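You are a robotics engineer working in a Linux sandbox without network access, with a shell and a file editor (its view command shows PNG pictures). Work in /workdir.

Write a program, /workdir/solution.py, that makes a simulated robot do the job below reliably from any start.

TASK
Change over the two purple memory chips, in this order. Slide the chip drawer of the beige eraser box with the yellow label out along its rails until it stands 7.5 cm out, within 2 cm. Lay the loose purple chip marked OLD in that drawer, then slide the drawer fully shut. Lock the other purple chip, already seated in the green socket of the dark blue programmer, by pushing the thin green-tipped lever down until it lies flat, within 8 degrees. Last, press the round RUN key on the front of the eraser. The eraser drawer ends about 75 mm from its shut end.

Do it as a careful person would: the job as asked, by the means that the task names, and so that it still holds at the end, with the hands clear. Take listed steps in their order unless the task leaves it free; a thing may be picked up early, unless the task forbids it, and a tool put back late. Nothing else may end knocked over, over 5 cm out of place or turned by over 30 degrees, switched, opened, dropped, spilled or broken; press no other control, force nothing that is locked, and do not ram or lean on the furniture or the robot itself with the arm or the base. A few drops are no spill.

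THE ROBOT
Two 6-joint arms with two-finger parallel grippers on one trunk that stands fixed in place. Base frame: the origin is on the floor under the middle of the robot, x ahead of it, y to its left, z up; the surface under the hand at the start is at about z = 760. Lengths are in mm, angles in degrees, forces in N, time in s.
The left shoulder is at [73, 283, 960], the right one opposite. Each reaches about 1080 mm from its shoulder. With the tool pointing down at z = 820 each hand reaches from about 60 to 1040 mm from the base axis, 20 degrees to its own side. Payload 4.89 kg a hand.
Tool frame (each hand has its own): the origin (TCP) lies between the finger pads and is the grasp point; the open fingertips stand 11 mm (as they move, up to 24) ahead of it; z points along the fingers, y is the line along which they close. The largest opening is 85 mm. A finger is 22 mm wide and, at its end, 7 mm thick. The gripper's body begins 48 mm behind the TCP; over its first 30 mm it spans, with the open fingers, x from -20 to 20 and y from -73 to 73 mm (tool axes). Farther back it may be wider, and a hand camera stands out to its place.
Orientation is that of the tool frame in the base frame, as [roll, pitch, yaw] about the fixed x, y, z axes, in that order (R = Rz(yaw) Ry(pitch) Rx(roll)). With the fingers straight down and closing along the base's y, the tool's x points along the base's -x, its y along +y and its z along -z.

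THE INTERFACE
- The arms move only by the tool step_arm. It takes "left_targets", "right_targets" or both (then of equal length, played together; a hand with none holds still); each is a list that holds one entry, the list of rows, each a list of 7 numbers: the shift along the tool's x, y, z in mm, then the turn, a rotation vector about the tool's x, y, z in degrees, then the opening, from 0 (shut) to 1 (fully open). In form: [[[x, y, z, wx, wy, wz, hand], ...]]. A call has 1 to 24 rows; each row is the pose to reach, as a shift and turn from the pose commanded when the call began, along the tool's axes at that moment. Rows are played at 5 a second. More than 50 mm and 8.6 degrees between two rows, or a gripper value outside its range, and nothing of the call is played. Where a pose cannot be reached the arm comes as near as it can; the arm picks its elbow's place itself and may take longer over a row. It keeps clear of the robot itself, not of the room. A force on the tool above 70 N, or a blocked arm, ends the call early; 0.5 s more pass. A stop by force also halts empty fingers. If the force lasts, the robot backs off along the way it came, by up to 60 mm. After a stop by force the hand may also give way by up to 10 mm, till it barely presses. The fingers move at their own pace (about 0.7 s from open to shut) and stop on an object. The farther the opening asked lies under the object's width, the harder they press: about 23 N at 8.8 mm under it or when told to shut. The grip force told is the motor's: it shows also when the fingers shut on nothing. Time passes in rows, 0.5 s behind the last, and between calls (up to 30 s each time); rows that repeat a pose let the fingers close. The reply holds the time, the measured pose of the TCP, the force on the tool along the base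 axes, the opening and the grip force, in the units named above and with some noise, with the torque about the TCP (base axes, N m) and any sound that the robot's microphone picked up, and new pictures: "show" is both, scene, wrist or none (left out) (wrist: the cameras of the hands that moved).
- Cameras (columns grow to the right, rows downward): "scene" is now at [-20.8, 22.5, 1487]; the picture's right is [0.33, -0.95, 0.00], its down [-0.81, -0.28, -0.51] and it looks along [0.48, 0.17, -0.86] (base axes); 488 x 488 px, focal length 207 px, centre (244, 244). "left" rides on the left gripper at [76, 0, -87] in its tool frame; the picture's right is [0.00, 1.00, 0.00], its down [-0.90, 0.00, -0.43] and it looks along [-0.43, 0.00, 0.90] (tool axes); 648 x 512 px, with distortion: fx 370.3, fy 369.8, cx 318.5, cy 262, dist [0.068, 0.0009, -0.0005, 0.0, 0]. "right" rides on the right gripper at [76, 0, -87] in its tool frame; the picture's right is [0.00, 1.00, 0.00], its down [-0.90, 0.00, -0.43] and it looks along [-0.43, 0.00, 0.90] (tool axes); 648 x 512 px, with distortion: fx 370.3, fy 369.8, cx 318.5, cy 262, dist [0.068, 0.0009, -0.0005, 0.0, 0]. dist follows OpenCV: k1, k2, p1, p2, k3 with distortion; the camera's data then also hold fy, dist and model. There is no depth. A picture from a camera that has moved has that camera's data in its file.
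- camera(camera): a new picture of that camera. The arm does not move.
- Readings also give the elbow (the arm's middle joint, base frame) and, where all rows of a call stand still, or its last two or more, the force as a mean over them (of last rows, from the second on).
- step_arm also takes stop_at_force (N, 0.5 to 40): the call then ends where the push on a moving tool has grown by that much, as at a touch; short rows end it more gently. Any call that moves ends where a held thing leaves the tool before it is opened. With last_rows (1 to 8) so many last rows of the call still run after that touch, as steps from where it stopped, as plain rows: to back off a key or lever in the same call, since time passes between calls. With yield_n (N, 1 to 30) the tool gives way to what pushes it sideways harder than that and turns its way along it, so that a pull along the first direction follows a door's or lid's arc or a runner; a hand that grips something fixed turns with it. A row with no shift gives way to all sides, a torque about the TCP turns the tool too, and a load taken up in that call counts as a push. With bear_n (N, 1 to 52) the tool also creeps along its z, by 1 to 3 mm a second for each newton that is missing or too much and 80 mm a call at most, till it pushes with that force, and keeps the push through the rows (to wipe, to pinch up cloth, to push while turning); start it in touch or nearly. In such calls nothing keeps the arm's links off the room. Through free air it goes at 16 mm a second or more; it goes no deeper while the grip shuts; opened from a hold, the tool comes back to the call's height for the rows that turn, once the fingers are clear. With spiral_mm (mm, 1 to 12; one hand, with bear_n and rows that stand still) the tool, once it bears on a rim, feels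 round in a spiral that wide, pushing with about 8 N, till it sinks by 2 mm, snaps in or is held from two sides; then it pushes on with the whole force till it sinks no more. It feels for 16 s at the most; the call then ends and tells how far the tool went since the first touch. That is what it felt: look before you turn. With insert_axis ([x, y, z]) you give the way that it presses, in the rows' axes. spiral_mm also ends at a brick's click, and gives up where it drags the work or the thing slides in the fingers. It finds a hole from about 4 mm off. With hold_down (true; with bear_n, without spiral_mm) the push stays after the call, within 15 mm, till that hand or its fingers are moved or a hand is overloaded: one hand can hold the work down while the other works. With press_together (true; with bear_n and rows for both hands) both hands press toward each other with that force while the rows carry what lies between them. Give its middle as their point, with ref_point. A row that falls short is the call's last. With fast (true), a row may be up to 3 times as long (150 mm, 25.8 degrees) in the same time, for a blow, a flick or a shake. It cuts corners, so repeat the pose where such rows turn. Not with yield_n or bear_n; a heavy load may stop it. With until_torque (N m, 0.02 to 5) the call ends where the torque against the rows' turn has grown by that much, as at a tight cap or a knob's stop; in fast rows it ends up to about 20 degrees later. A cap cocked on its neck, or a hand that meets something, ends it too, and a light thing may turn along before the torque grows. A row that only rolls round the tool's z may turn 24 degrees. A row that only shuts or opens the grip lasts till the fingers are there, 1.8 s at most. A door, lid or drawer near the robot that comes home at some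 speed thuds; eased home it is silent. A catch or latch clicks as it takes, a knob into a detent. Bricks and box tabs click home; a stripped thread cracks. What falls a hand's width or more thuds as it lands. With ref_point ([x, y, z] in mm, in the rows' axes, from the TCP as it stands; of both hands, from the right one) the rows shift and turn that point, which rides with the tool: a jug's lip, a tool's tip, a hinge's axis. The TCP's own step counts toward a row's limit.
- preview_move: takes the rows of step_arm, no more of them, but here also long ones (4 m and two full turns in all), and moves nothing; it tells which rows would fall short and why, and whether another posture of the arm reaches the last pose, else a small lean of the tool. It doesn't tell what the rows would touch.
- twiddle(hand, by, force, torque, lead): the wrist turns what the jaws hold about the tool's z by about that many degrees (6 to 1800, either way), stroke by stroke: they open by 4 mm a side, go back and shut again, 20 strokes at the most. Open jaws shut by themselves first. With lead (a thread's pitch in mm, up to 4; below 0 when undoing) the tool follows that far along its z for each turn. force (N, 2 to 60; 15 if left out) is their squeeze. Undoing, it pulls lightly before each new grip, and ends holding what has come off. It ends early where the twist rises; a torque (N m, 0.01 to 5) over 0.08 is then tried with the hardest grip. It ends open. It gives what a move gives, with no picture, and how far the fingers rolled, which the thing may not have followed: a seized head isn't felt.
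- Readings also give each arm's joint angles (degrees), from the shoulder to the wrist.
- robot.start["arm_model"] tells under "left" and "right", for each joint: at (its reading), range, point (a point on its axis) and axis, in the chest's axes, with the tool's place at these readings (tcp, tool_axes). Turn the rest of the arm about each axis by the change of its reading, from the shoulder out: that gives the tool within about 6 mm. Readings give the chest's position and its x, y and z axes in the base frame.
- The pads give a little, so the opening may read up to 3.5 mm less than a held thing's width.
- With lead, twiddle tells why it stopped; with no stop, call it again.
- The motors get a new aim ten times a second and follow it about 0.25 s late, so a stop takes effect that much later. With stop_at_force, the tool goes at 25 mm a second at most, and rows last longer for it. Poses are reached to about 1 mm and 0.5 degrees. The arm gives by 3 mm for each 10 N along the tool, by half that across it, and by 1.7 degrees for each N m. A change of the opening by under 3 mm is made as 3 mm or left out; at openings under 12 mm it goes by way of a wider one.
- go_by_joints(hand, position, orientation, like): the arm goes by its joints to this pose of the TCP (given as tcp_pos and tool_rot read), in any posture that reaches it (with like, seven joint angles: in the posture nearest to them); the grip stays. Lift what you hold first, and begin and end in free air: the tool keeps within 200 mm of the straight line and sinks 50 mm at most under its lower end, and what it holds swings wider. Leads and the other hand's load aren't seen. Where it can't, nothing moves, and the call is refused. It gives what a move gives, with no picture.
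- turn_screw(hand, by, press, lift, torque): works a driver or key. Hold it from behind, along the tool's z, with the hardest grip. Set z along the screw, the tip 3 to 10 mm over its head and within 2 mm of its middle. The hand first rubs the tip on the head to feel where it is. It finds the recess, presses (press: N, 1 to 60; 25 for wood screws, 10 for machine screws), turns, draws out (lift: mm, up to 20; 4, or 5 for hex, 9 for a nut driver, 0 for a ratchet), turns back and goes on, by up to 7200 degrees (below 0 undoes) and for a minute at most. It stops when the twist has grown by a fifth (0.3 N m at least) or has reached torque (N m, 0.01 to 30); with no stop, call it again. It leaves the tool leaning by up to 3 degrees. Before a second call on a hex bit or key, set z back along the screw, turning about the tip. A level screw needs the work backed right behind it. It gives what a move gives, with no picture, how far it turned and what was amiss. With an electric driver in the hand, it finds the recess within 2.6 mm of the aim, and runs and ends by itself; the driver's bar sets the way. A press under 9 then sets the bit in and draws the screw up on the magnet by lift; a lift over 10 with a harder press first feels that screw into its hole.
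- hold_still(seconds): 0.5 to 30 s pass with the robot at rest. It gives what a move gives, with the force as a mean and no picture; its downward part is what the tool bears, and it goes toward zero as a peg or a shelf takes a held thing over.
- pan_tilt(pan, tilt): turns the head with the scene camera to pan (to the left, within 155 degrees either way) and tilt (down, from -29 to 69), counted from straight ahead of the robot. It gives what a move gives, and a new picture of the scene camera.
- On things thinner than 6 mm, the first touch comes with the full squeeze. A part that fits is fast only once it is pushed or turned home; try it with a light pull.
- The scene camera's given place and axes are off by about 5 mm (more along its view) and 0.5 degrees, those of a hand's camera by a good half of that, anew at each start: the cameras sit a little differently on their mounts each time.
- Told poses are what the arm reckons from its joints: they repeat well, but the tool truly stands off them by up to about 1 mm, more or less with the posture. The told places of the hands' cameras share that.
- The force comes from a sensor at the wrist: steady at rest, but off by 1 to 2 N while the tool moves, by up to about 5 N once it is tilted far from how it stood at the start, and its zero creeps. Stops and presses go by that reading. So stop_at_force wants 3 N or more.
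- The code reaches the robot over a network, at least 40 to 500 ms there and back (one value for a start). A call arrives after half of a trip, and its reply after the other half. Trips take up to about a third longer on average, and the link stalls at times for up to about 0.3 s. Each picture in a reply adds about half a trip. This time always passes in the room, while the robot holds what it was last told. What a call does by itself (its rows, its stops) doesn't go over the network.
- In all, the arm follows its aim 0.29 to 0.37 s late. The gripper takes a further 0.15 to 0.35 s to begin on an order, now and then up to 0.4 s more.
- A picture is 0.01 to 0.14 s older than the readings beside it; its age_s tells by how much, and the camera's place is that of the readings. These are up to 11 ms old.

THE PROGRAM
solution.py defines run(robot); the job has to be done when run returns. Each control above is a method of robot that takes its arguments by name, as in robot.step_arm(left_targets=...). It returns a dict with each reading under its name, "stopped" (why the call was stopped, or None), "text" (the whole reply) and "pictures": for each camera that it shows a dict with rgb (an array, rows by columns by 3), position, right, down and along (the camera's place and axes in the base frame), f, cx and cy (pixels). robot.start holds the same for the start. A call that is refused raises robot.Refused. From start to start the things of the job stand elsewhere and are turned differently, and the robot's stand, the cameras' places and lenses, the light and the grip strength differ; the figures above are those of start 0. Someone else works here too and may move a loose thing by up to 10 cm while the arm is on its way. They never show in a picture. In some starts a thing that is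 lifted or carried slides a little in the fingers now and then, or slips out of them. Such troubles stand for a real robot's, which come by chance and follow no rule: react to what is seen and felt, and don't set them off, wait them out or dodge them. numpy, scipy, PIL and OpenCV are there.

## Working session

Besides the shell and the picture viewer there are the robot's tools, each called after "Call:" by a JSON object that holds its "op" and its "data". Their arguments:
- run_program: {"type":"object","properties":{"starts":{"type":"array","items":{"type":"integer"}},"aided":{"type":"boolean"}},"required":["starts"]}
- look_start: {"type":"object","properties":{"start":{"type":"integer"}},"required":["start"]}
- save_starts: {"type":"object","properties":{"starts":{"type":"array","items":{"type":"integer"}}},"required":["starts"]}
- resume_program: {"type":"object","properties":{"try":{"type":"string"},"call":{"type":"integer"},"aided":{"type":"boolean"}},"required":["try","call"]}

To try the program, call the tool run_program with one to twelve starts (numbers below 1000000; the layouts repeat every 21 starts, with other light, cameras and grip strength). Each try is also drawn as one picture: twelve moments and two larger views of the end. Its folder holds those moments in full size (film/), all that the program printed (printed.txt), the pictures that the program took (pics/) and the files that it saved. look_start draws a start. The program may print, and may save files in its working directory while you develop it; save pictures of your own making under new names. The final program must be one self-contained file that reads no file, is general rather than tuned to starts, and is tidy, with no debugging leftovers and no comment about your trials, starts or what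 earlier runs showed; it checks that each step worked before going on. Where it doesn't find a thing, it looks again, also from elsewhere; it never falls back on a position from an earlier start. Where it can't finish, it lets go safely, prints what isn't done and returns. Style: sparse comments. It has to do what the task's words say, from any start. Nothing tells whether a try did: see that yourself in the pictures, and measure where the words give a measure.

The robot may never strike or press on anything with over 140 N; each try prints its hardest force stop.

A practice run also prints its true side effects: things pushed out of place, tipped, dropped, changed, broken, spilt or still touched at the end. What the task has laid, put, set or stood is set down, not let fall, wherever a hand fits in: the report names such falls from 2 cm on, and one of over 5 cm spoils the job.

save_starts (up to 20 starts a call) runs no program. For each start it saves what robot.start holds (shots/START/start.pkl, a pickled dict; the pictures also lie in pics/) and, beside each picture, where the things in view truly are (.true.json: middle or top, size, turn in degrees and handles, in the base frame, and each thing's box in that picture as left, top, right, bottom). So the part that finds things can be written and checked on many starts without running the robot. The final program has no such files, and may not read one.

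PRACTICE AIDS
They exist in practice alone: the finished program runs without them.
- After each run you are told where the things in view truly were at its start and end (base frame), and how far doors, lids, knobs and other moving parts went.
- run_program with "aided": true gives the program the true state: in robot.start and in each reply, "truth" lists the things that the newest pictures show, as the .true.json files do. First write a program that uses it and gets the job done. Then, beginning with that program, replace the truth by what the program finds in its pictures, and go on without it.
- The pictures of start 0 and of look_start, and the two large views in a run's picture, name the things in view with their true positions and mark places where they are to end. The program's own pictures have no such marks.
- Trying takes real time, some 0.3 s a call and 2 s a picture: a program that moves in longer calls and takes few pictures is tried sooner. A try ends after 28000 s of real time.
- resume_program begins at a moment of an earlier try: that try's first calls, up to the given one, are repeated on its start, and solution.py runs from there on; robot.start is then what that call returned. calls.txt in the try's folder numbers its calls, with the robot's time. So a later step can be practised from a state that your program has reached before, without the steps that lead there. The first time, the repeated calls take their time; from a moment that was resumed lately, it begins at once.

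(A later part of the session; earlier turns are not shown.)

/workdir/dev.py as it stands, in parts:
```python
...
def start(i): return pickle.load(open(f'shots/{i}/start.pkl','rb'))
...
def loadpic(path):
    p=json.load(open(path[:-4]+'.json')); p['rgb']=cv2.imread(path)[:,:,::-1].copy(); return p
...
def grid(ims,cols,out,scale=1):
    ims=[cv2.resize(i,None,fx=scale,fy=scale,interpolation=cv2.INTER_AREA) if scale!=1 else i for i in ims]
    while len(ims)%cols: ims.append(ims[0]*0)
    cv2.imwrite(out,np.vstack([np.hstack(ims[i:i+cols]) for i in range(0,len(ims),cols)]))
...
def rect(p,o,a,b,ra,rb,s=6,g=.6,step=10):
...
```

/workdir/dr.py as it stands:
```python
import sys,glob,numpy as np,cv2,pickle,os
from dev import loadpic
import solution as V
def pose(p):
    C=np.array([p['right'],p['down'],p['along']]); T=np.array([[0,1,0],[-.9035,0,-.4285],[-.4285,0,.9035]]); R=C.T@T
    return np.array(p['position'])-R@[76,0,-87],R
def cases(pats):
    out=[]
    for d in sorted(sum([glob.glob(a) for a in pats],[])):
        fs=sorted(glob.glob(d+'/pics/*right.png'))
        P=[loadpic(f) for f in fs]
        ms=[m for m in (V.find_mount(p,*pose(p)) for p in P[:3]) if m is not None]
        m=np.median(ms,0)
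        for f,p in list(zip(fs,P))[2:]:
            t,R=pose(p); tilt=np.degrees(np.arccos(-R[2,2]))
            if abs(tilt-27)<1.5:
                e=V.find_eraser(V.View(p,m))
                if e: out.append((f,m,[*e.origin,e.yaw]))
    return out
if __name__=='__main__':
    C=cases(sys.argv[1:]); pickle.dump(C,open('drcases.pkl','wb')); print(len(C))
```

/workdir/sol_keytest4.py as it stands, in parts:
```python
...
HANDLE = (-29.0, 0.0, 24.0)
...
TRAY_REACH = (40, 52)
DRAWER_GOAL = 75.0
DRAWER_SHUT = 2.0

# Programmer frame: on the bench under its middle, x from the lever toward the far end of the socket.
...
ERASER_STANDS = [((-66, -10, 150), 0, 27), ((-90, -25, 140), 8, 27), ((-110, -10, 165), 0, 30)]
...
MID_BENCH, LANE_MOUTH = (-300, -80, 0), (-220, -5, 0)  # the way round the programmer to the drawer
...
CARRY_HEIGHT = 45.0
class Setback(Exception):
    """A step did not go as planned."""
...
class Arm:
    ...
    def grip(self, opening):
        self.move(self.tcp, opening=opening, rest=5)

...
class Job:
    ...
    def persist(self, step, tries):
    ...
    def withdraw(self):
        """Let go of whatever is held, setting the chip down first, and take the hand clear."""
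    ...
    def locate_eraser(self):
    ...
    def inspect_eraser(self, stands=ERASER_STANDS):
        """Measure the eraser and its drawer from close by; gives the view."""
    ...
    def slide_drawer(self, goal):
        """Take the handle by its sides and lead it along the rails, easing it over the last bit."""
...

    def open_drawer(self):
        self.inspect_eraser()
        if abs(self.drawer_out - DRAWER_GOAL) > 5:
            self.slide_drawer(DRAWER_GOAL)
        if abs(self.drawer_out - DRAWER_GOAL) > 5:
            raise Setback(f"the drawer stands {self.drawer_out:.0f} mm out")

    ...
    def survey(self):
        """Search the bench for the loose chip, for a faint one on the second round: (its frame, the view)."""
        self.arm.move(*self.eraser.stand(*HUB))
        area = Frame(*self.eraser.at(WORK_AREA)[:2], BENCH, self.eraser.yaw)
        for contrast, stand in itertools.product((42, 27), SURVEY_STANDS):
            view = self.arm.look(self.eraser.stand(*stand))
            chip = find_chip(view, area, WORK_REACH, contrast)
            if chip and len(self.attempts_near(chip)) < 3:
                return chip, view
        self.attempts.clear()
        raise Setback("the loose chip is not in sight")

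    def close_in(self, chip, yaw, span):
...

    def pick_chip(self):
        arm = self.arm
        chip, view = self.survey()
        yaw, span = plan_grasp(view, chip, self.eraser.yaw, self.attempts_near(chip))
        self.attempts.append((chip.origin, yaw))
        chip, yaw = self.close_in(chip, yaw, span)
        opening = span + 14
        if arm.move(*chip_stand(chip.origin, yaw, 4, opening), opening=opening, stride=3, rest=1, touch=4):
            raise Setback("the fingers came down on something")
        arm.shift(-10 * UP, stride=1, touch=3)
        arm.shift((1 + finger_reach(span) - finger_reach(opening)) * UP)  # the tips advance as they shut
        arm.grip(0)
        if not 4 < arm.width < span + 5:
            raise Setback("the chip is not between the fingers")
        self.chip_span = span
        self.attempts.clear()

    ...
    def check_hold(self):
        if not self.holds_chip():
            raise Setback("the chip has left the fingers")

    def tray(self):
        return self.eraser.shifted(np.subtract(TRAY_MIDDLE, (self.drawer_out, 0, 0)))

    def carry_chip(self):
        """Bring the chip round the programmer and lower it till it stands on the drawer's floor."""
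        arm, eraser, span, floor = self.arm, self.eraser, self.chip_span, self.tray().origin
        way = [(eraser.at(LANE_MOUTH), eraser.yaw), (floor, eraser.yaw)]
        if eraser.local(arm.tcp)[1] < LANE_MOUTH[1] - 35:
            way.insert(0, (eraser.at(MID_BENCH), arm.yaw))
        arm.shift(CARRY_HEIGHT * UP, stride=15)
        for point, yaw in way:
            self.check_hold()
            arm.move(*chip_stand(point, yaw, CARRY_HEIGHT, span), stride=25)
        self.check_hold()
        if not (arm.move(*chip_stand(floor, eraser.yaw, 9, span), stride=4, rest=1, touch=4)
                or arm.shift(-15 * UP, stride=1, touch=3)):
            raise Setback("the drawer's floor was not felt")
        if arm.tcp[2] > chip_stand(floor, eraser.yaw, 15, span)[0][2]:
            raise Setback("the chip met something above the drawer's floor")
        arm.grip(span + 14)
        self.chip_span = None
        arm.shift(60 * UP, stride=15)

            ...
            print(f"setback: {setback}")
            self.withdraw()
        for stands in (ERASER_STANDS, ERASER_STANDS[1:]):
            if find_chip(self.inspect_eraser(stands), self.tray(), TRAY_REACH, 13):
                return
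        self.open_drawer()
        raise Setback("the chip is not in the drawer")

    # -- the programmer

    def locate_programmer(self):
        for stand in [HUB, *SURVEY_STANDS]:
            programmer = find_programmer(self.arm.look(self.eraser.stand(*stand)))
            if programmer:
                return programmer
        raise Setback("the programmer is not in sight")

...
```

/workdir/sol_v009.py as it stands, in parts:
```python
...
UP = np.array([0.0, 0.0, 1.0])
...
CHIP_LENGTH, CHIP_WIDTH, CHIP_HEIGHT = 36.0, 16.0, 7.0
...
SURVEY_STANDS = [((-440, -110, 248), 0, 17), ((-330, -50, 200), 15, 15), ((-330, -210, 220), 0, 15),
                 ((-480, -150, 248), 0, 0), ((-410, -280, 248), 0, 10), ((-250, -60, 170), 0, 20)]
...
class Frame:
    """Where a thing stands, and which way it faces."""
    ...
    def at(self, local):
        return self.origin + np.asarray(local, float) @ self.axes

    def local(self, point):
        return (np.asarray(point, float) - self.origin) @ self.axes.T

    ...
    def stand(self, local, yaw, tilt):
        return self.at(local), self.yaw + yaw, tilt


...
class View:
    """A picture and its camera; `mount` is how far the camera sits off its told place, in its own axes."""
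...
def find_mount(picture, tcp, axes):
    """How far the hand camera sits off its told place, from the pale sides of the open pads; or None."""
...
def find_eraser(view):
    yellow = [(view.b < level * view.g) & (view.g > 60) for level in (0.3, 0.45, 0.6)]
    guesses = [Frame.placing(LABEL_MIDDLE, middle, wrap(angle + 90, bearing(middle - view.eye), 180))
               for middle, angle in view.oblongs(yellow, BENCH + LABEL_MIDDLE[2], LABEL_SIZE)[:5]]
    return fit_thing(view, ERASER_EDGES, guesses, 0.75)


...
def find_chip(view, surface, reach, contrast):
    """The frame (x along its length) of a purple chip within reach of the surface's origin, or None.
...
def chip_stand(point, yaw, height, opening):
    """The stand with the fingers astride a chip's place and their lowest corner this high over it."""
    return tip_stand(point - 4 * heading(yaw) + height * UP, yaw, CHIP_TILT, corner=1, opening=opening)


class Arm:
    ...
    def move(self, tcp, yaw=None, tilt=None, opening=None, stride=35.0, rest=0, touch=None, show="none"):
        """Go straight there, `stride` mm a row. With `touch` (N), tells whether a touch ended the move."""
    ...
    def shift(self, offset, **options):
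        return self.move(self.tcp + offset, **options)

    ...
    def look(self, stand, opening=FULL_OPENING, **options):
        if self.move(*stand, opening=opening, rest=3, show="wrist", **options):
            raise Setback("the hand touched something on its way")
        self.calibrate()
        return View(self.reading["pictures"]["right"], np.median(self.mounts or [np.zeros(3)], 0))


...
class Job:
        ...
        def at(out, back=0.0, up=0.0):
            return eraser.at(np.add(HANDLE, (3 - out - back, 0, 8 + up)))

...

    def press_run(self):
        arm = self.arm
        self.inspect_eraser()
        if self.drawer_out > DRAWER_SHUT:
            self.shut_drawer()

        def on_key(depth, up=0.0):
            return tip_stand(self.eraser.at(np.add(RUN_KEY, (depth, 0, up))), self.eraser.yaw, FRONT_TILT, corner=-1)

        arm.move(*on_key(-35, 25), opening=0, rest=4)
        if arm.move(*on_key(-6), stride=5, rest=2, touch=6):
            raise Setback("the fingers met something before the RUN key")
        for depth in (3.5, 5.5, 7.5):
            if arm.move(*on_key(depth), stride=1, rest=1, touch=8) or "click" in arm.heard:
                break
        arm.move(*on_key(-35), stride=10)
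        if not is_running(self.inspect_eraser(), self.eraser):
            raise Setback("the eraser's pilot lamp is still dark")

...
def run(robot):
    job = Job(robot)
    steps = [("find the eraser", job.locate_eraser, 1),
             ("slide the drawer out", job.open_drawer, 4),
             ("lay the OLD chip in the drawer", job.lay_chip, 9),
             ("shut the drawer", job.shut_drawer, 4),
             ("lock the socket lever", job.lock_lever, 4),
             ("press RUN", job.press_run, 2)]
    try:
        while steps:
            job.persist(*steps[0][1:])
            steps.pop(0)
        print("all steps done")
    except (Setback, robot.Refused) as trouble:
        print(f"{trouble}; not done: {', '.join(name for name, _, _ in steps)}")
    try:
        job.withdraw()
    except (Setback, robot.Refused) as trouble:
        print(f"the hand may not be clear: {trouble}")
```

Call:
{"op": "run_program", "data": {"starts": [91,96,8,20], "aided": true}}

```text
start 91: the program ran to its end; ended at 327 s after 155 calls; force stops 0; side effects: none; picture: runs/017_start91/film.png
truly, at the start (base frame, mm): eraser drawer middle [885.0, 80.0, 773.0], slid to 30.0 (shut 0.0, open 85.0); used memory chip middle [552.0, -156.0, 763.0], turned -30.0 degrees; eraser tray top [870.0, 80.0, 769.0], turned -90.0 degrees; socket lever middle [655.0, 28.0, 809.0], turned to 50.0 degrees (shut 0.0, open 88.0); lamp arm middle [653.0, 129.0, 1172.0], turned to 50.0 degrees (shut 0.0, open 50.0); green wire reel middle [600.0, 528.0, 1046.0], turned -90.0 degrees; desk lamp switch middle [569.0, 168.0, 795.0], slid to -0.0 (shut 0.0, open 2.0); yellow wire reel middle [620.0, 604.0, 1046.0], turned -90.0 degrees; static memory chip middle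 [697.0, -210.0, 768.0], turned -94.0 degrees; timer chip middle [698.0, -248.0, 768.0], turned -85.0 degrees; chip tray middle [698.0, -190.0, 766.0], turned -90.0 degrees; write key middle [673.0, -38.0, 789.0], slid to -0.0 (shut 0.0, open 2.0); steel tweezers middle [718.0, -314.0, 764.0], turned -6.0 degrees; tweezer leg middle [710.0, -309.0, 763.0], turned to 0.0 degrees (shut 0.0, open 4.0); blank check key middle [705.0, -38.0, 789.0], slid to -0.0 (shut 0.0, open 2.0); memory test key middle [777.0, -217.0, 790.0], slid to -0.0 (shut 0.0, open 2.0)
truly, at the end (base frame, mm): eraser drawer middle [918.0, 80.0, 773.0], slid to 0.0 (shut 0.0, open 85.0); eraser tray top [903.0, 80.0, 769.0], turned -89.0 degrees; socket lever middle [655.0, 28.0, 809.0], turned to 50.0 degrees (shut 0.0, open 88.0); blank memory chip middle [695.0, 12.0, 799.0], turned -90.0 degrees; programmer cable middle [798.0, -52.0, 766.0]; chip programmer middle [695.0, -10.0, 779.0], turned -90.0 degrees; blank check key middle [705.0, -38.0, 789.0], slid to -0.0 (shut 0.0, open 2.0); write key middle [673.0, -38.0, 789.0], slid to -0.0 (shut 0.0, open 2.0); chip eraser middle [943.0, 80.0, 803.0], turned -89.0 degrees; terminal power key middle [777.0, -125.0, 790.0], slid to -0.0 (shut 0.0, open 2.0); serial terminal middle [844.0, -194.0, 835.0], turned -90.0 degrees; chip tray middle [698.0, -190.0, 766.0], turned -90.0 degrees; lamp arm middle [653.0, 129.0, 1172.0], turned to 50.0 degrees (shut 0.0, open 50.0); desk lamp switch middle [569.0, 168.0, 795.0], slid to -0.0 (shut 0.0, open 2.0); desk lamp cord middle [895.0, 254.0, 706.0]; green wire reel middle [600.0, 528.0, 1046.0], turned -90.0 degrees
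truly, parts that move: eraser drawer slides from 0 (shut) to 85 (open) mm: 30 at the start, -0 to 30 on the way, 0 at the end; socket lever turns from 0 (shut) to 88 (open) degrees: 50 at the start, 50 to 50 on the way, 50 at the end; lamp arm turns from 0 (shut) to 50 (open) degrees: 50 at the start, 50 to 50 on the way, 50 at the end; desk lamp switch slides from 0 (shut) to 2 (open) mm: -0 at the start, -0 to -0 on the way, -0 at the end; write key slides from 0 (shut) to 2 (open) mm: -0 at the start, -0 to -0 on the way, -0 at the end; tweezer leg turns from 0 (shut) to 4 (open) degrees: 0 at the start, 0 to 0 on the way, 0 at the end; blank check key slides from 0 (shut) to 2 (open) mm: -0 at the start, -0 to -0 on the way, -0 at the end; memory test key slides from 0 (shut) to 2 (open) mm: -0 at the start, -0 to -0 on the way, -0 at the end
E ok2.5 MISS2.2 ok ok ok ok ok2.6 ok ok ok ok ok ok2.2 ok ok ok ok ok
J ok2.5 ok ok ok ok ok ok2.6 ok MISS2.6 ok ok ok ok2.0 ok ok ok MISS2.4 ok
L ok2.7 ok ok ok ok ok ok2.3 ok ok ok ok ok MISS3.0 ok ok MISS3.0 ok ok

start 96: the program ran to its end; ended at 335 s after 155 calls; force stops 0; side effects: none; picture: runs/017_start96/film.png
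truly, at the start (base frame, mm): eraser drawer middle [885.0, -20.0, 773.0], slid to 30.0 (shut 0.0, open 85.0); used memory chip middle [590.0, -193.0, 763.0], turned -72.0 degrees; eraser tray top [870.0, -20.0, 769.0], turned -90.0 degrees; socket lever middle [655.0, -72.0, 809.0], turned to 50.0 degrees (shut 0.0, open 88.0); eraser start key middle [859.0, -62.0, 824.0], slid to -0.0 (shut 0.0, open 2.0); lamp arm middle [653.0, 29.0, 1172.0], turned to 50.0 degrees (shut 0.0, open 50.0); black wire reel middle [620.0, 352.0, 1046.0], turned -90.0 degrees; desk lamp switch middle [569.0, 68.0, 795.0], slid to -0.0 (shut 0.0, open 2.0); write key middle [673.0, -138.0, 789.0], slid to -0.0 (shut 0.0, open 2.0); static memory chip middle [697.0, -310.0, 768.0], turned -94.0 degrees; chip tray middle [698.0, -290.0, 766.0], turned -90.0 degrees; timer chip middle [698.0, -348.0, 768.0], turned -85.0 degrees; blank check key middle [705.0, -138.0, 789.0], slid to -0.0 (shut 0.0, open 2.0); green wire reel middle [600.0, 428.0, 1046.0], turned -90.0 degrees; blank memory chip middle [695.0, -88.0, 799.0], turned -90.0 degrees; enter key middle [777.0, -271.0, 790.0], slid to -0.0 (shut 0.0, open 2.0)
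truly, at the end (base frame, mm): eraser drawer middle [923.0, -20.0, 773.0], slid to 0.4 (shut 0.0, open 85.0); used memory chip middle [590.0, -193.0, 763.0], turned -72.0 degrees; eraser start key middle [868.0, -64.0, 824.0], slid to -0.0 (shut 0.0, open 2.0); programmer cable middle [798.0, -152.0, 766.0]; blank memory chip middle [695.0, -88.0, 799.0], turned -90.0 degrees; blank check key middle [705.0, -138.0, 789.0], slid to -0.0 (shut 0.0, open 2.0); chip programmer middle [695.0, -110.0, 779.0], turned -90.0 degrees; chip eraser middle [948.0, -20.0, 803.0], turned -88.0 degrees; write key middle [673.0, -138.0, 789.0], slid to -0.0 (shut 0.0, open 2.0); terminal power key middle [777.0, -225.0, 790.0], slid to -0.0 (shut 0.0, open 2.0); enter key middle [777.0, -271.0, 790.0], slid to -0.0 (shut 0.0, open 2.0); lamp arm middle [653.0, 29.0, 1172.0], turned to 50.0 degrees (shut 0.0, open 50.0); serial terminal middle [844.0, -294.0, 835.0], turned -90.0 degrees; memory test key middle [777.0, -317.0, 790.0], slid to -0.0 (shut 0.0, open 2.0); chip tray middle [698.0, -290.0, 766.0], turned -90.0 degrees; desk lamp cord middle [895.0, 154.0, 706.0]
truly, parts that move: eraser drawer slides from 0 (shut) to 85 (open) mm: 30 at the start, -0 to 30 on the way, 0.4 at the end; socket lever turns from 0 (shut) to 88 (open) degrees: 50 at the start, 50 to 50 on the way, 50 at the end; eraser start key slides from 0 (shut) to 2 (open) mm: -0 at the start, -0 to 1.5 on the way, -0 at the end; lamp arm turns from 0 (shut) to 50 (open) degrees: 50 at the start, 50 to 50 on the way, 50 at the end; desk lamp switch slides from 0 (shut) to 2 (open) mm: -0 at the start, -0 to -0 on the way, -0 at the end; write key slides from 0 (shut) to 2 (open) mm: -0 at the start,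 -0 to -0 on the way, -0 at the end; blank check key slides from 0 (shut) to 2 (open) mm: -0 at the start, -0 to -0 on the way, -0 at the end; enter key slides from 0 (shut) to 2 (open) mm: -0 at the start, -0 to -0 on the way, -0 at the end
E -0.8 MISS1.2 --0.0 -0.6 -0.4 -0.9 -0.7 -0.3 -0.7 MISS1.1 -0.5 ok -0.4 MISS0.8 ok MISS0.8 -0.6 ok
J ok2.0 ok ok MISS1.9 ok MISS3.7 ok4.0 ok MISS3.1 ok MISS3.2 MISS2.8 ok2.9 ok MISS2.9 MISS3.1 MISS3.5 MISS2.9
L MISS2.9 ok MISS2.6 MISS2.9 MISS3.1 ok MISS2.3 MISS2.2 ok ok ok ok MISS2.5 ok ok ok ok ok

start 8: the program ran to its end; ended at 337 s after 155 calls; force stops 0; side effects: none; picture: runs/017_start8/film.png
truly, at the start (base frame, mm): eraser drawer middle [935.0, 30.0, 773.0], slid to 30.0 (shut 0.0, open 85.0); used memory chip middle [561.0, -189.0, 763.0], turned -140.0 degrees; eraser tray top [920.0, 30.0, 769.0], turned -90.0 degrees; socket lever middle [705.0, -22.0, 809.0], turned to 50.0 degrees (shut 0.0, open 88.0); eraser start key middle [909.0, -12.0, 824.0], slid to -0.0 (shut 0.0, open 2.0); black wire reel middle [670.0, 402.0, 1046.0], turned -90.0 degrees; green wire reel middle [650.0, 478.0, 1046.0], turned -90.0 degrees; lamp arm middle [703.0, 79.0, 1172.0], turned to 50.0 degrees (shut 0.0, open 50.0); desk lamp switch middle [619.0, 118.0, 795.0], slid to -0.0 (shut 0.0, open 2.0); yellow wire reel middle [670.0, 554.0, 1046.0], turned -90.0 degrees; timer chip middle [748.0, -298.0, 768.0], turned -85.0 degrees; static memory chip middle [747.0, -260.0, 768.0], turned -94.0 degrees; steel tweezers middle [768.0, -364.0, 764.0], turned -6.0 degrees; chip tray middle [748.0, -240.0, 766.0], turned -90.0 degrees; tweezer leg middle [760.0, -359.0, 763.0], turned to 0.0 degrees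 (shut 0.0, open 4.0); red wire reel middle [650.0, 630.0, 1046.0], turned -90.0 degrees
truly, at the end (base frame, mm): eraser drawer middle [967.0, 30.0, 773.0], slid to 0.0 (shut 0.0, open 85.0); socket lever middle [705.0, -22.0, 809.0], turned to 50.0 degrees (shut 0.0, open 88.0); blank memory chip middle [745.0, -38.0, 799.0], turned -90.0 degrees; programmer cable middle [848.0, -102.0, 766.0]; chip programmer middle [745.0, -60.0, 779.0], turned -90.0 degrees; blank check key middle [755.0, -88.0, 789.0], slid to -0.0 (shut 0.0, open 2.0); write key middle [723.0, -88.0, 789.0], slid to -0.0 (shut 0.0, open 2.0); chip eraser middle [992.0, 30.0, 803.0], turned -89.0 degrees; black wire reel middle [670.0, 402.0, 1046.0], turned -90.0 degrees; green wire reel middle [650.0, 478.0, 1046.0], turned -90.0 degrees; serial terminal middle [894.0, -244.0, 835.0], turned -90.0 degrees; desk lamp switch middle [619.0, 118.0, 795.0], slid to -0.0 (shut 0.0, open 2.0); desk lamp cord middle [945.0, 204.0, 706.0]; lamp arm middle [703.0, 79.0, 1172.0], turned to 50.0 degrees (shut 0.0, open 50.0); yellow wire reel middle [670.0, 554.0, 1046.0], turned -90.0 degrees; chip eraser plug middle [1186.0, 30.0, 890.0], turned -90.0 degrees
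truly, parts that move: eraser drawer slides from 0 (shut) to 85 (open) mm: 30 at the start, -0 to 30 on the way, 0 at the end; socket lever turns from 0 (shut) to 88 (open) degrees: 50 at the start, 50 to 50 on the way, 50 at the end; eraser start key slides from 0 (shut) to 2 (open) mm: -0 at the start, -0 to 1.5 on the way, -0 at the end; lamp arm turns from 0 (shut) to 50 (open) degrees: 50 at the start, 50 to 50 on the way, 50 at the end; desk lamp switch slides from 0 (shut) to 2 (open) mm: -0 at the start, -0 to -0 on the way, -0 at the end; tweezer leg turns from 0 (shut) to 4 (open) degrees: 0 at the start, 0 to 0 on the way, 0 at the end; capture key slides from 0 (shut) to 2 (open) mm: -0 at the start, -0 to -0 on the way, -0 at the end; write key slides from 0 (shut) to 2 (open) mm: -0 at the start, -0 to -0 on the way, -0 at the end
E -0.3 -0.4 ok ok ok ok ok0.9 -+click1.2 -1.0 ok ok ok -0.7 -0.5 -0.3 -0.6 -0.6 -0.5
J ok2.2 ok ok ok ok ok MISS2.8 MISS3.0 MISS2.8 ok ok ok ok2.6 MISS2.4 ok ok ok ok
L ok1.9 ok ok ok MISS2.5 ok ok2.5 ok ok ok ok ok ok2.3 ok ok ok ok ok

start 20: the program ran to its end; ended at 383 s after 155 calls; force stops 0; side effects: none; picture: runs/017_start20/film.png
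truly, at the start (base frame, mm): eraser drawer middle [835.0, 130.0, 773.0], slid to 30.0 (shut 0.0, open 85.0); used memory chip middle [579.0, -87.0, 763.0], turned 103.0 degrees; eraser tray top [820.0, 130.0, 769.0], turned -90.0 degrees; socket lever middle [605.0, 78.0, 809.0], turned to 50.0 degrees (shut 0.0, open 88.0); eraser start key middle [809.0, 88.0, 824.0], slid to -0.0 (shut 0.0, open 2.0); lamp arm middle [603.0, 179.0, 1172.0], turned to 50.0 degrees (shut 0.0, open 50.0); desk lamp switch middle [519.0, 218.0, 795.0], slid to -0.0 (shut 0.0, open 2.0); write key middle [623.0, 12.0, 789.0], slid to -0.0 (shut 0.0, open 2.0); blank check key middle [655.0, 12.0, 789.0], slid to -0.0 (shut 0.0, open 2.0); blank memory chip middle [645.0, 62.0, 799.0], turned -90.0 degrees; static memory chip middle [647.0, -160.0, 768.0], turned -94.0 degrees; chip tray middle [648.0, -140.0, 766.0], turned -90.0 degrees; terminal power key middle [727.0, -75.0, 790.0], slid to -0.0 (shut 0.0, open 2.0); enter key middle [727.0, -121.0, 790.0], slid to -0.0 (shut 0.0, open 2.0); chip programmer middle [645.0, 40.0, 779.0], turned -90.0 degrees; timer chip middle [648.0, -198.0, 768.0], turned -85.0 degrees
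truly, at the end (base frame, mm): eraser drawer middle [868.0, 130.0, 773.0], slid to 0.0 (shut 0.0, open 85.0); used memory chip middle [579.0, -87.0, 763.0], turned 103.0 degrees; eraser tray top [853.0, 130.0, 769.0], turned -90.0 degrees; socket lever middle [605.0, 78.0, 809.0], turned to 50.0 degrees (shut 0.0, open 88.0); eraser start key middle [812.0, 88.0, 824.0], slid to -0.0 (shut 0.0, open 2.0); blank memory chip middle [645.0, 62.0, 799.0], turned -90.0 degrees; programmer cable middle [748.0, -2.0, 766.0]; chip programmer middle [645.0, 40.0, 779.0], turned -90.0 degrees; chip eraser middle [893.0, 130.0, 803.0], turned -90.0 degrees; lamp arm middle [603.0, 179.0, 1172.0], turned to 50.0 degrees (shut 0.0, open 50.0); enter key middle [727.0, -121.0, 790.0], slid to -0.0 (shut 0.0, open 2.0); serial terminal middle [794.0, -144.0, 835.0], turned -90.0 degrees; chip tray middle [648.0, -140.0, 766.0], turned -90.0 degrees; memory test key middle [727.0, -167.0, 790.0], slid to -0.0 (shut 0.0, open 2.0); desk lamp switch middle [519.0, 218.0, 795.0], slid to -0.0 (shut 0.0, open 2.0); desk lamp cord middle [845.0, 304.0, 706.0]
truly, parts that move: eraser drawer slides from 0 (shut) to 85 (open) mm: 30 at the start, -0 to 30 on the way, 0 at the end; socket lever turns from 0 (shut) to 88 (open) degrees: 50 at the start, 50 to 50 on the way, 50 at the end; eraser start key slides from 0 (shut) to 2 (open) mm: -0 at the start, -0 to 1.5 on the way, -0 at the end; lamp arm turns from 0 (shut) to 50 (open) degrees: 50 at the start, 50 to 50 on the way, 50 at the end; desk lamp switch slides from 0 (shut) to 2 (open) mm: -0 at the start, -0 to -0 on the way, -0 at the end; write key slides from 0 (shut) to 2 (open) mm: -0 at the start, -0 to -0 on the way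, -0 at the end; blank check key slides from 0 (shut) to 2 (open) mm: -0 at the start, -0 to -0 on the way, -0 at the end; terminal power key slides from 0 (shut) to 2 (open) mm: -0 at the start, -0 to -0 on the way, -0 at the end
E ok2.6 ok ok ok ok ok MISS2.7 ok ok ok ok ok ok2.1 ok ok ok ok ok
J ok2.1 ok ok MISS2.8 ok ok ok2.3 ok ok ok ok ok ok2.1 ok ok ok ok ok
L MISS2.4 ok ok MISS2.4 ok ok ok2.1 ok ok ok ok ok ok2.8 ok ok MISS2.8 ok ok
```

```bash
cd /workdir; cp sol_v009.py solution.py
```

```text
(no output)
```

```bash
cd /workdir; python - <<'EOF'
import cv2,glob
from dev import grid
fs=sorted(glob.glob('runs/009_start96/pics/*right.png'))
ims=[]
for f in fs[4:16]:
    im=cv2.imread(f)[::-1,::-1].copy(); cv2.putText(im,f.split('/')[-1][:3],(5,35),0,1.2,(0,255,0),2); ims.append(im)
grid(ims,4,'v/s.png',.58)
EOF
```

```text
(no output)
```

View /workdir/v/s.png

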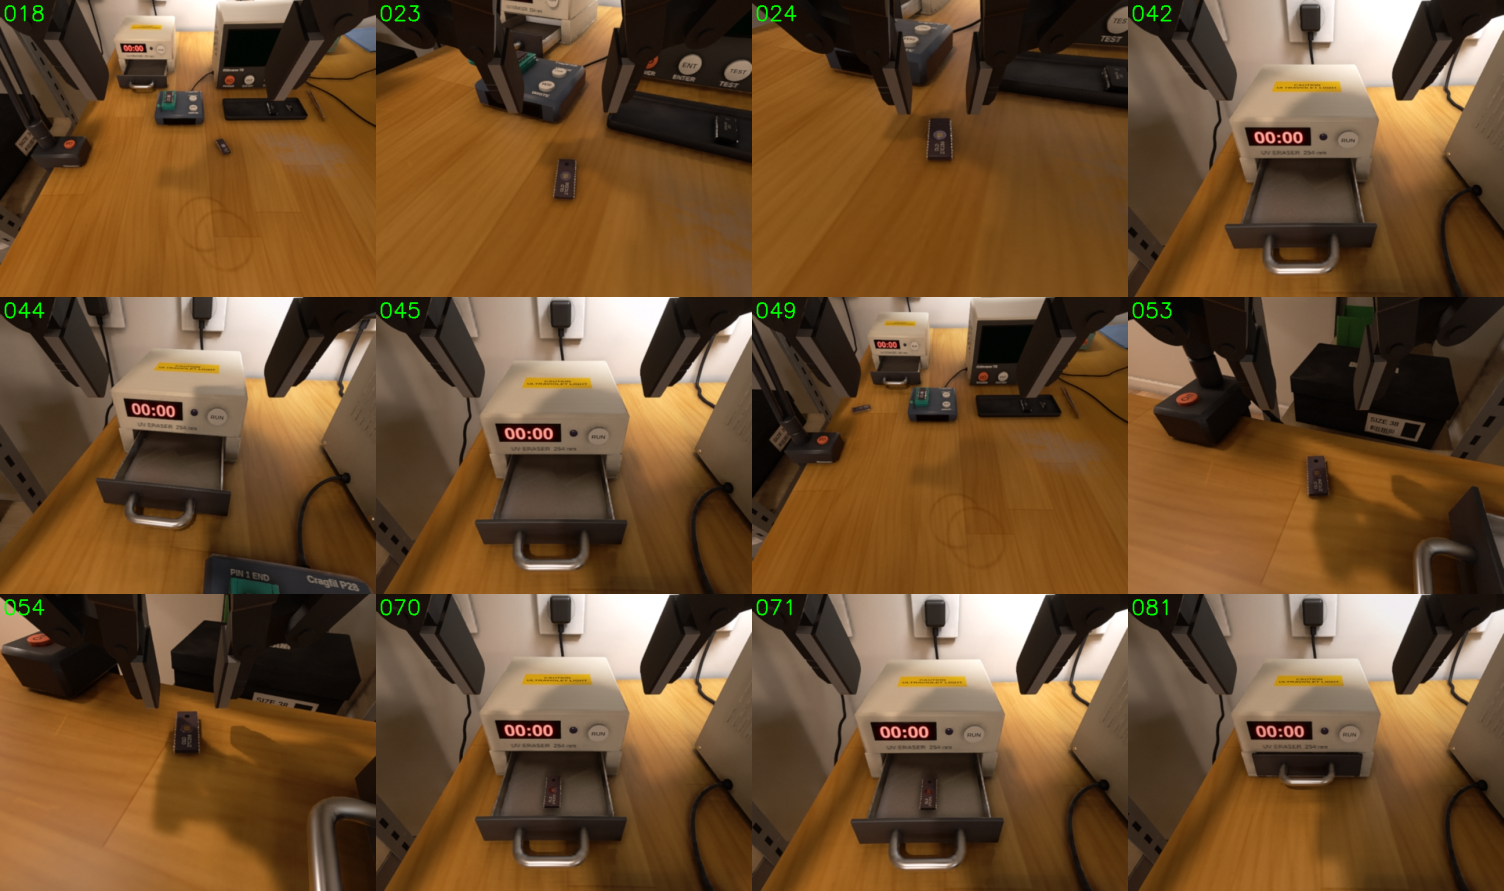

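```bash
cd /workdir; sed -n 18,34p runs/009_start96/calls.txt | tr '\n' ';'; python - <<'EOF'
import numpy as np,glob
from dev import loadpic
from dr import pose
import solution as V
P={f[-13:-10]:loadpic(f) for f in sorted(glob.glob('runs/009_start96/pics/*right.png'))}
m=V.find_mount(P['000'],*pose(P['000']))
er=V.find_eraser(V.View(P['045'],m)); print('\n',er.origin,er.yaw)
v=V.View(P['049'],m)
c=V.find_chip(v,V.Frame(*er.at(V.WORK_AREA)[:2],760,er.yaw),V.WORK_REACH,27); print('chip',er.local(c.origin),c.yaw)
# bench's left edge
import cv2
from dev import rect
im=rect(dict(P['049'],position=v.eye),er.origin*[1,1,0]+[0,0,760],(0,-1,0),(1,0,0),(-200,350),(100,-450),s=1.6,g=.6,step=50)
cv2.imwrite('v/s.png',im)
EOF
cp solution.py sol_v009.py; cat > solution.py <<'EOF'
def run(robot):
    print({k:v for k,v in robot.start.items() if k in ('heard','stopped','right_tcp_pos','right_tool_rot','right_width','time_s')})
    robot.camera(camera='right')
EOF
```

```text
18 53.3 s step_arm;19 55.1 s step_arm;20 56.1 s step_arm;21 58.0 s step_arm;22 59.4 s step_arm;23 60.9 s step_arm;24 62.7 s step_arm;25 64.5 s step_arm;26 66.5 s step_arm;27 68.4 s step_arm;28 69.8 s step_arm;29 70.7 s step_arm;30 72.7 s step_arm;31 75.2 s step_arm;32 77.2 s step_arm;33 79.3 s step_arm;34 81.4 s step_arm;
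 [860.8380755  -19.294816   759.55999452] -0.022396204475979682
chip [-172.58683222   63.42705684    0.439961  ] 108.01563061308242
```

View /workdir/v/s.png

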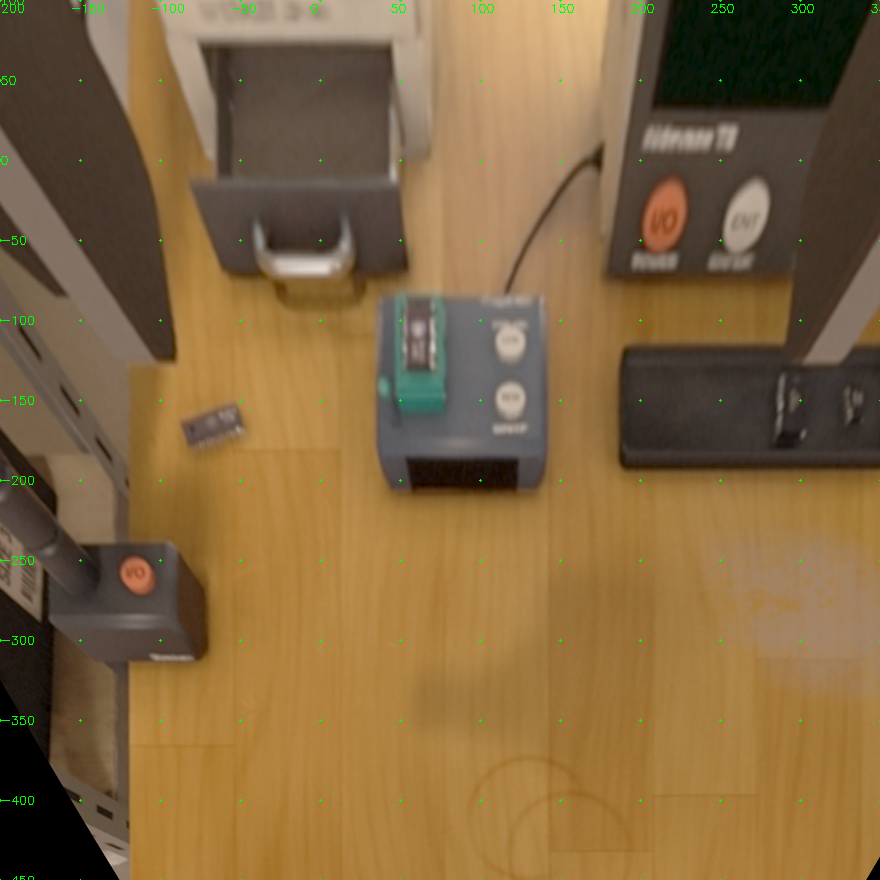

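Call:
{"op": "resume_program", "data": {"try": "009_start96", "call": 25}}

```text
start 96: the program ran to its end; ended at 65 s after 1 calls; force stops 0; side effects: none; picture: runs/018_start96/film.png
truly, at the start (base frame, mm): eraser drawer middle [885.0, -20.0, 773.0], slid to 30.0 (shut 0.0, open 85.0); used memory chip middle [590.0, -193.0, 763.0], turned -72.0 degrees; eraser tray top [870.0, -20.0, 769.0], turned -90.0 degrees; socket lever middle [655.0, -72.0, 809.0], turned to 50.0 degrees (shut 0.0, open 88.0); eraser start key middle [859.0, -62.0, 824.0], slid to -0.0 (shut 0.0, open 2.0); lamp arm middle [653.0, 29.0, 1172.0], turned to 50.0 degrees (shut 0.0, open 50.0); black wire reel middle [620.0, 352.0, 1046.0], turned -90.0 degrees; desk lamp switch middle [569.0, 68.0, 795.0], slid to -0.0 (shut 0.0, open 2.0); write key middle [673.0, -138.0, 789.0], slid to -0.0 (shut 0.0, open 2.0); static memory chip middle [697.0, -310.0, 768.0], turned -94.0 degrees; chip tray middle [698.0, -290.0, 766.0], turned -90.0 degrees; timer chip middle [698.0, -348.0, 768.0], turned -85.0 degrees; blank check key middle [705.0, -138.0, 789.0], slid to -0.0 (shut 0.0, open 2.0); green wire reel middle [600.0, 428.0, 1046.0], turned -90.0 degrees; blank memory chip middle [695.0, -88.0, 799.0], turned -90.0 degrees; enter key middle [777.0, -271.0, 790.0], slid to -0.0 (shut 0.0, open 2.0)
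truly, at the end (base frame, mm): eraser drawer middle [841.0, -20.0, 773.0], slid to 74.2 (shut 0.0, open 85.0); used memory chip middle [690.0, 45.0, 763.0], turned 20.0 degrees; eraser tray top [826.0, -19.0, 769.0], turned -90.0 degrees; eraser start key middle [859.0, -62.0, 824.0], slid to -0.0 (shut 0.0, open 2.0); blank memory chip middle [695.0, -88.0, 799.0], turned -90.0 degrees; chip programmer middle [695.0, -110.0, 779.0], turned -90.0 degrees; blank check key middle [705.0, -138.0, 789.0], slid to -0.0 (shut 0.0, open 2.0); programmer cable middle [798.0, -152.0, 766.0]; chip eraser middle [940.0, -20.0, 803.0], turned -90.0 degrees; write key middle [673.0, -138.0, 789.0], slid to -0.0 (shut 0.0, open 2.0); terminal power key middle [777.0, -225.0, 790.0], slid to -0.0 (shut 0.0, open 2.0); lamp arm middle [653.0, 29.0, 1172.0], turned to 50.0 degrees (shut 0.0, open 50.0); desk lamp switch middle [569.0, 68.0, 795.0], slid to -0.0 (shut 0.0, open 2.0); desk lamp cord middle [895.0, 154.0, 706.0]; enter key middle [777.0, -271.0, 790.0], slid to -0.0 (shut 0.0, open 2.0); serial terminal middle [844.0, -294.0, 835.0], turned -90.0 degrees
truly, parts that move: eraser drawer slides from 0 (shut) to 85 (open) mm: 30 at the start, 29.6 to 74.3 on the way, 74.2 at the end; socket lever turns from 0 (shut) to 88 (open) degrees: 50 at the start, 50 to 50 on the way, 50 at the end; eraser start key slides from 0 (shut) to 2 (open) mm: -0 at the start, -0 to -0 on the way, -0 at the end; lamp arm turns from 0 (shut) to 50 (open) degrees: 50 at the start, 50 to 50 on the way, 50 at the end; desk lamp switch slides from 0 (shut) to 2 (open) mm: -0 at the start, -0 to -0 on the way, -0 at the end; write key slides from 0 (shut) to 2 (open) mm: -0 at the start, -0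 to -0 on the way, -0 at the end; blank check key slides from 0 (shut) to 2 (open) mm: -0 at the start, -0 to -0 on the way, -0 at the end; enter key slides from 0 (shut) to 2 (open) mm: -0 at the start, -0 to -0 on the way, -0 at the end
{'stopped': 'stopped in row 7 (right hand): the held thing left the tool; the commanded pose is now the measured one', 'time_s': 64.5, 'right_tcp_pos': [784.3, -20.7, 839.4], 'right_tool_rot': [179.7, 19.9, 179.9], 'right_width': 0.0}
```

```bash
cd /workdir; cp sol_v009.py solution.py; d=$(ls -d runs/* | tail -1); echo $d; python - <<EOF
import cv2,glob
f=sorted(glob.glob('$d/pics/*right.png'))[-1]
im=cv2.imread(f)[::-1,::-1].copy(); cv2.imwrite('v/s.png',(255*(im/255.)**.6).astype('uint8'))
EOF
```

```text
runs/018_start96
```

View /workdir/v/s.png

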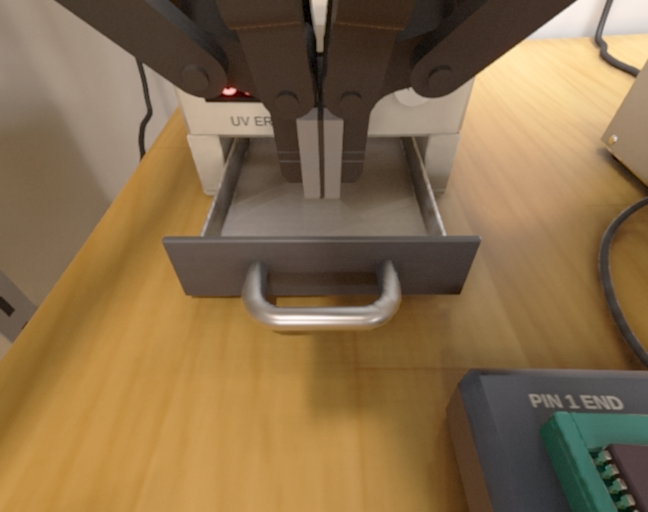

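```bash
cd /workdir; python - <<'EOF'
s=open('sol_v009.py').read()
s=s.replace('("press RUN", job.press_run, 2)]','("press RUN", job.press_run, 8)]')
s=s.replace('''    def press_run(self):
        arm = self.arm
''','''    def press_run(self):
        """The key toggles and a push may count twice, so it is the pilot lamp that tells."""
        arm = self.arm
''')
open('sol_v010.py','w').write(s)
open('solution.py','w').write(s+'''

def run(robot):
    job = Job(robot); arm = job.arm
    job.eraser = Frame(860.8, -19.3, 759.6, 0); job.drawer_out = 74.2; job.chip_span = CHIP_WIDTH; arm.opening = 0
    try:
        arm.shift(45 * UP, stride=15)
        for k in range(8):
            for p in ((-330, -160, 0), (-330, -60, 0)):
                arm.move(*chip_stand(job.eraser.at(p), 0, 45, 16), stride=10)
                print(arm.reading["time_s"], arm.tcp, arm.width)
    except Setback as s:
        print(s, arm.reading["time_s"], arm.tcp, arm.heard)
    robot.camera(camera="right")
    arm.shift(60 * UP); arm.look(job.eraser.stand(*SURVEY_STANDS[0]))
''')
EOF
```

```text
(no output)
```

Call:
{"op": "resume_program", "data": {"try": "009_start96", "call": 21}}

```text
start 96: the program ran to its end; ended at 70 s after 7 calls; force stops 0; side effects: none; picture: runs/019_start96/film.png
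truly, at the start (base frame, mm): eraser drawer middle [885.0, -20.0, 773.0], slid to 30.0 (shut 0.0, open 85.0); used memory chip middle [590.0, -193.0, 763.0], turned -72.0 degrees; eraser tray top [870.0, -20.0, 769.0], turned -90.0 degrees; socket lever middle [655.0, -72.0, 809.0], turned to 50.0 degrees (shut 0.0, open 88.0); eraser start key middle [859.0, -62.0, 824.0], slid to -0.0 (shut 0.0, open 2.0); lamp arm middle [653.0, 29.0, 1172.0], turned to 50.0 degrees (shut 0.0, open 50.0); black wire reel middle [620.0, 352.0, 1046.0], turned -90.0 degrees; desk lamp switch middle [569.0, 68.0, 795.0], slid to -0.0 (shut 0.0, open 2.0); write key middle [673.0, -138.0, 789.0], slid to -0.0 (shut 0.0, open 2.0); static memory chip middle [697.0, -310.0, 768.0], turned -94.0 degrees; chip tray middle [698.0, -290.0, 766.0], turned -90.0 degrees; timer chip middle [698.0, -348.0, 768.0], turned -85.0 degrees; blank check key middle [705.0, -138.0, 789.0], slid to -0.0 (shut 0.0, open 2.0); green wire reel middle [600.0, 428.0, 1046.0], turned -90.0 degrees; blank memory chip middle [695.0, -88.0, 799.0], turned -90.0 degrees; enter key middle [777.0, -271.0, 790.0], slid to -0.0 (shut 0.0, open 2.0)
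truly, at the end (base frame, mm): eraser drawer middle [841.0, -20.0, 773.0], slid to 74.3 (shut 0.0, open 85.0); used memory chip middle [540.0, -165.0, 763.0], turned 155.0 degrees; eraser tray top [825.0, -19.0, 769.0], turned -90.0 degrees; socket lever middle [655.0, -72.0, 809.0], turned to 50.0 degrees (shut 0.0, open 88.0); eraser start key middle [859.0, -62.0, 824.0], slid to -0.0 (shut 0.0, open 2.0); lamp arm middle [653.0, 29.0, 1172.0], turned to 50.0 degrees (shut 0.0, open 50.0); black wire reel middle [620.0, 352.0, 1046.0], turned -90.0 degrees; desk lamp switch middle [569.0, 68.0, 795.0], slid to -0.0 (shut 0.0, open 2.0); write key middle [673.0, -138.0, 789.0], slid to -0.0 (shut 0.0, open 2.0); green wire reel middle [600.0, 428.0, 1046.0], turned -90.0 degrees; blank memory chip middle [695.0, -88.0, 799.0], turned -90.0 degrees; blank check key middle [705.0, -138.0, 789.0], slid to -0.0 (shut 0.0, open 2.0); chip programmer middle [695.0, -110.0, 779.0], turned -90.0 degrees; chip tray middle [698.0, -290.0, 766.0], turned -90.0 degrees; static memory chip middle [697.0, -310.0, 768.0], turned -94.0 degrees; yellow wire reel middle [620.0, 504.0, 1046.0], turned -90.0 degrees
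truly, parts that move: eraser drawer slides from 0 (shut) to 85 (open) mm: 30 at the start, 29.6 to 74.3 on the way, 74.3 at the end; socket lever turns from 0 (shut) to 88 (open) degrees: 50 at the start, 50 to 50 on the way, 50 at the end; eraser start key slides from 0 (shut) to 2 (open) mm: -0 at the start, -0 to -0 on the way, -0 at the end; lamp arm turns from 0 (shut) to 50 (open) degrees: 50 at the start, 50 to 50 on the way, 50 at the end; desk lamp switch slides from 0 (shut) to 2 (open) mm: -0 at the start, -0 to -0 on the way, -0 at the end; write key slides from 0 (shut) to 2 (open) mm: -0 at the start, -0 to -0 on the way, -0 at the end; blank check key slides from 0 (shut) to 2 (open) mm: -0 at the start, -0 to -0 on the way, -0 at the end; enter key slides from 0 (shut) to 2 (open) mm: -0 at the start, -0 to -0 on the way, -0 at the end
61.5 [ 528.9 -178.9  831.1] 15.1
64.2 [529.1 -78.9 831.3] 14.0
stopped in row 8 (right hand): the held thing left the tool; the commanded pose is now the measured one 66.4 [ 528.3 -150.4  830.5]
```

```bash
cd /workdir; cp solution.py sol_sliptest.py; cp sol_v010.py solution.py
```

```text
(no output)
```

```bash
cd /workdir; python - <<'EOF'
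s=open('sol_v010.py').read()
def rep(a,b):
    global s
    assert s.count(a)==1,a
    s=s.replace(a,b)
rep('''DRAWER_SHUT = 2.0
''','''DRAWER_AJAR = 20.0
DRAWER_SHUT = 2.0
''')
rep('''    def open_drawer(self):
        self.inspect_eraser()
        if abs(self.drawer_out - DRAWER_GOAL) > 5:
            self.slide_drawer(DRAWER_GOAL)
        if abs(self.drawer_out - DRAWER_GOAL) > 5:
''','''    def drawer_at(self, goal):
        return abs(self.drawer_out - goal) < 5

    def open_drawer(self, goal=DRAWER_GOAL):
        self.inspect_eraser()
        if not self.drawer_at(goal):
            self.slide_drawer(goal)
        if not self.drawer_at(goal):
''')
rep('''on the second round: (its frame, the view)."""''','''on the second round: (its frame or None, the view)."""''')
rep('''        self.attempts.clear()
        raise Setback("the loose chip is not in sight")
''','''        self.attempts.clear()
        return None, view
''')
rep('''    def pick_chip(self):
        arm = self.arm
        chip, view = self.survey()
''','''    def pick_chip(self, chip, view):
        arm = self.arm
        if not chip:
            raise Setback("the loose chip is not in sight")
''')
old=s[s.index('    def carry_chip(self):'):s.index('    # -- the programmer')]
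new='''    def carry_chip(self, floor):
        """Bring the chip round the programmer and lower it till it stands on the floor at this point."""
        arm, eraser, span = self.arm, self.eraser, self.chip_span
        way = [(eraser.at(LANE_MOUTH), eraser.yaw), (floor, eraser.yaw)]
        if eraser.local(arm.tcp)[0] < LANE_MOUTH[0] + 60 and eraser.local(arm.tcp)[1] < LANE_MOUTH[1] - 35:
            way.insert(0, (eraser.at(MID_BENCH), arm.yaw))
        arm.shift(CARRY_HEIGHT * UP, stride=15)
        for point, yaw in way:
            self.check_hold()
            arm.move(*chip_stand(point, yaw, CARRY_HEIGHT, span), stride=20)
        self.check_hold()
        if not (arm.move(*chip_stand(floor, eraser.yaw, 9, span), stride=4, rest=1, touch=4)
                or arm.shift(-15 * UP, stride=1, touch=3)):
            raise Setback("no floor was felt under the chip")
        if arm.tcp[2] > chip_stand(floor, eraser.yaw, 15, span)[0][2]:
            raise Setback("the chip met something above the floor")
        arm.grip(span + 14)
        self.chip_span = None
        arm.shift(60 * UP, stride=15)

    def lies_at_handle(self, chip):
        x, y, _ = self.eraser.local(chip.origin)
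        return x > HANDLE[0] - DRAWER_GOAL - 26 and abs(y) < 75

    def uncover_chip(self):
        """Push the drawer back off a chip that may lie under its handle, and take the chip out of its way."""
        self.open_drawer(DRAWER_AJAR)
        chip, view = self.survey()
        if not chip or self.lies_at_handle(chip):
            self.pick_chip(chip, view)
            self.carry_chip(self.eraser.at(MID_BENCH))

    def lay_chip(self):
        chip, view = self.survey()
        if not chip or self.lies_at_handle(chip):
            self.uncover_chip()
        if not self.drawer_at(DRAWER_GOAL):
            self.withdraw()
            self.open_drawer()
            chip, view = self.survey()
        self.pick_chip(chip, view)
        try:
            self.carry_chip(self.tray().origin)
        except Setback as setback:
            print(f"setback: {setback}")
            self.withdraw()
        for stands in (ERASER_STANDS, ERASER_STANDS[1:]):
            if find_chip(self.inspect_eraser(stands), self.tray(), TRAY_REACH, 13):
                return
        raise Setback("the chip is not in the drawer")

'''
rep(old,new)
rep("if eraser.local(arm.tcp)[0] < LANE_MOUTH[0] + 60 and eraser.local(arm.tcp)[1] < LANE_MOUTH[1] - 35:","if eraser.local(arm.tcp)[1] < LANE_MOUTH[1] - 35:")
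open('sol_v011.py','w').write(s)
EOF
cat > droptail.py <<'EOF'


DROPS = {(500, -148): (-150, -5, 0), (606, -271): (-125, -5, 0), (552, -156): (-112, -5, 0), (561, -189): (-100, 0, 0),
         (541, 62): (-92, 0, 90), (590, -193): (-84, -10, 0), (626, -66): (-170, -30, 0), (493, -188): (-205, -40, 40),
         (564, -19): (-105, -35, 30), (501, 130): (-70, 0, 0)}


def run(robot):
    job = Job(robot); arm = job.arm
    t = robot.start["truth"]
    things = t if isinstance(t, list) else sum([v["things"] if isinstance(v, dict) else v for v in t.values()], [])
    c = [x for x in things if x["name"] == "used memory chip"][0]["middle"]
    x, y, yaw = DROPS[min(DROPS, key=lambda k: np.hypot(k[0] - c[0], k[1] - c[1]))]
    job.locate_eraser(); job.open_drawer()
    job.persist(lambda: job.pick_chip(*job.survey()), 4)
    arm.shift(45 * UP)
    for p, a in ((MID_BENCH, arm.yaw), (LANE_MOUTH, yaw), ((x, y, 8), yaw)):
        arm.move(*chip_stand(job.eraser.at(p), a, 45, job.chip_span))
    arm.grip(job.chip_span + 14); job.chip_span = None
    job.withdraw()
    view = job.inspect_eraser()
    print("drop", x, y, yaw, [job.eraser.local(x["middle"]).round() for x in arm.reading["truth"] if x["name"] == "used memory chip"], arm.reading["time_s"])
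    if find_chip(view, job.tray(), TRAY_REACH, 13):
        print("in tray"); return
    try:
        job.persist(job.lay_chip, 4); print("laid", arm.reading["time_s"])
    except Setback as s:
        print("FAILED", s)
EOF
cat sol_v011.py droptail.py > solution.py; python - <<'EOF'
import pickle
r,o=pickle.load(open('/workdir/runs/006_start1/rec.pkl','rb'))
x=r[0] if isinstance(r,list) else r
print(type(x), list(x)[:12] if isinstance(x,dict) else len(x))
EOF
grep -n "truth" runs/006_start1/solution.py | head -5
```

```text
<class 'tuple'> 6
35:        T.update({t['name']:t for t in a.last.get('truth',[])})
38:        rec.append((tag,a.last['pictures']['right'],a.last['truth'],a.p,a.R,a.last['right_width']))
```

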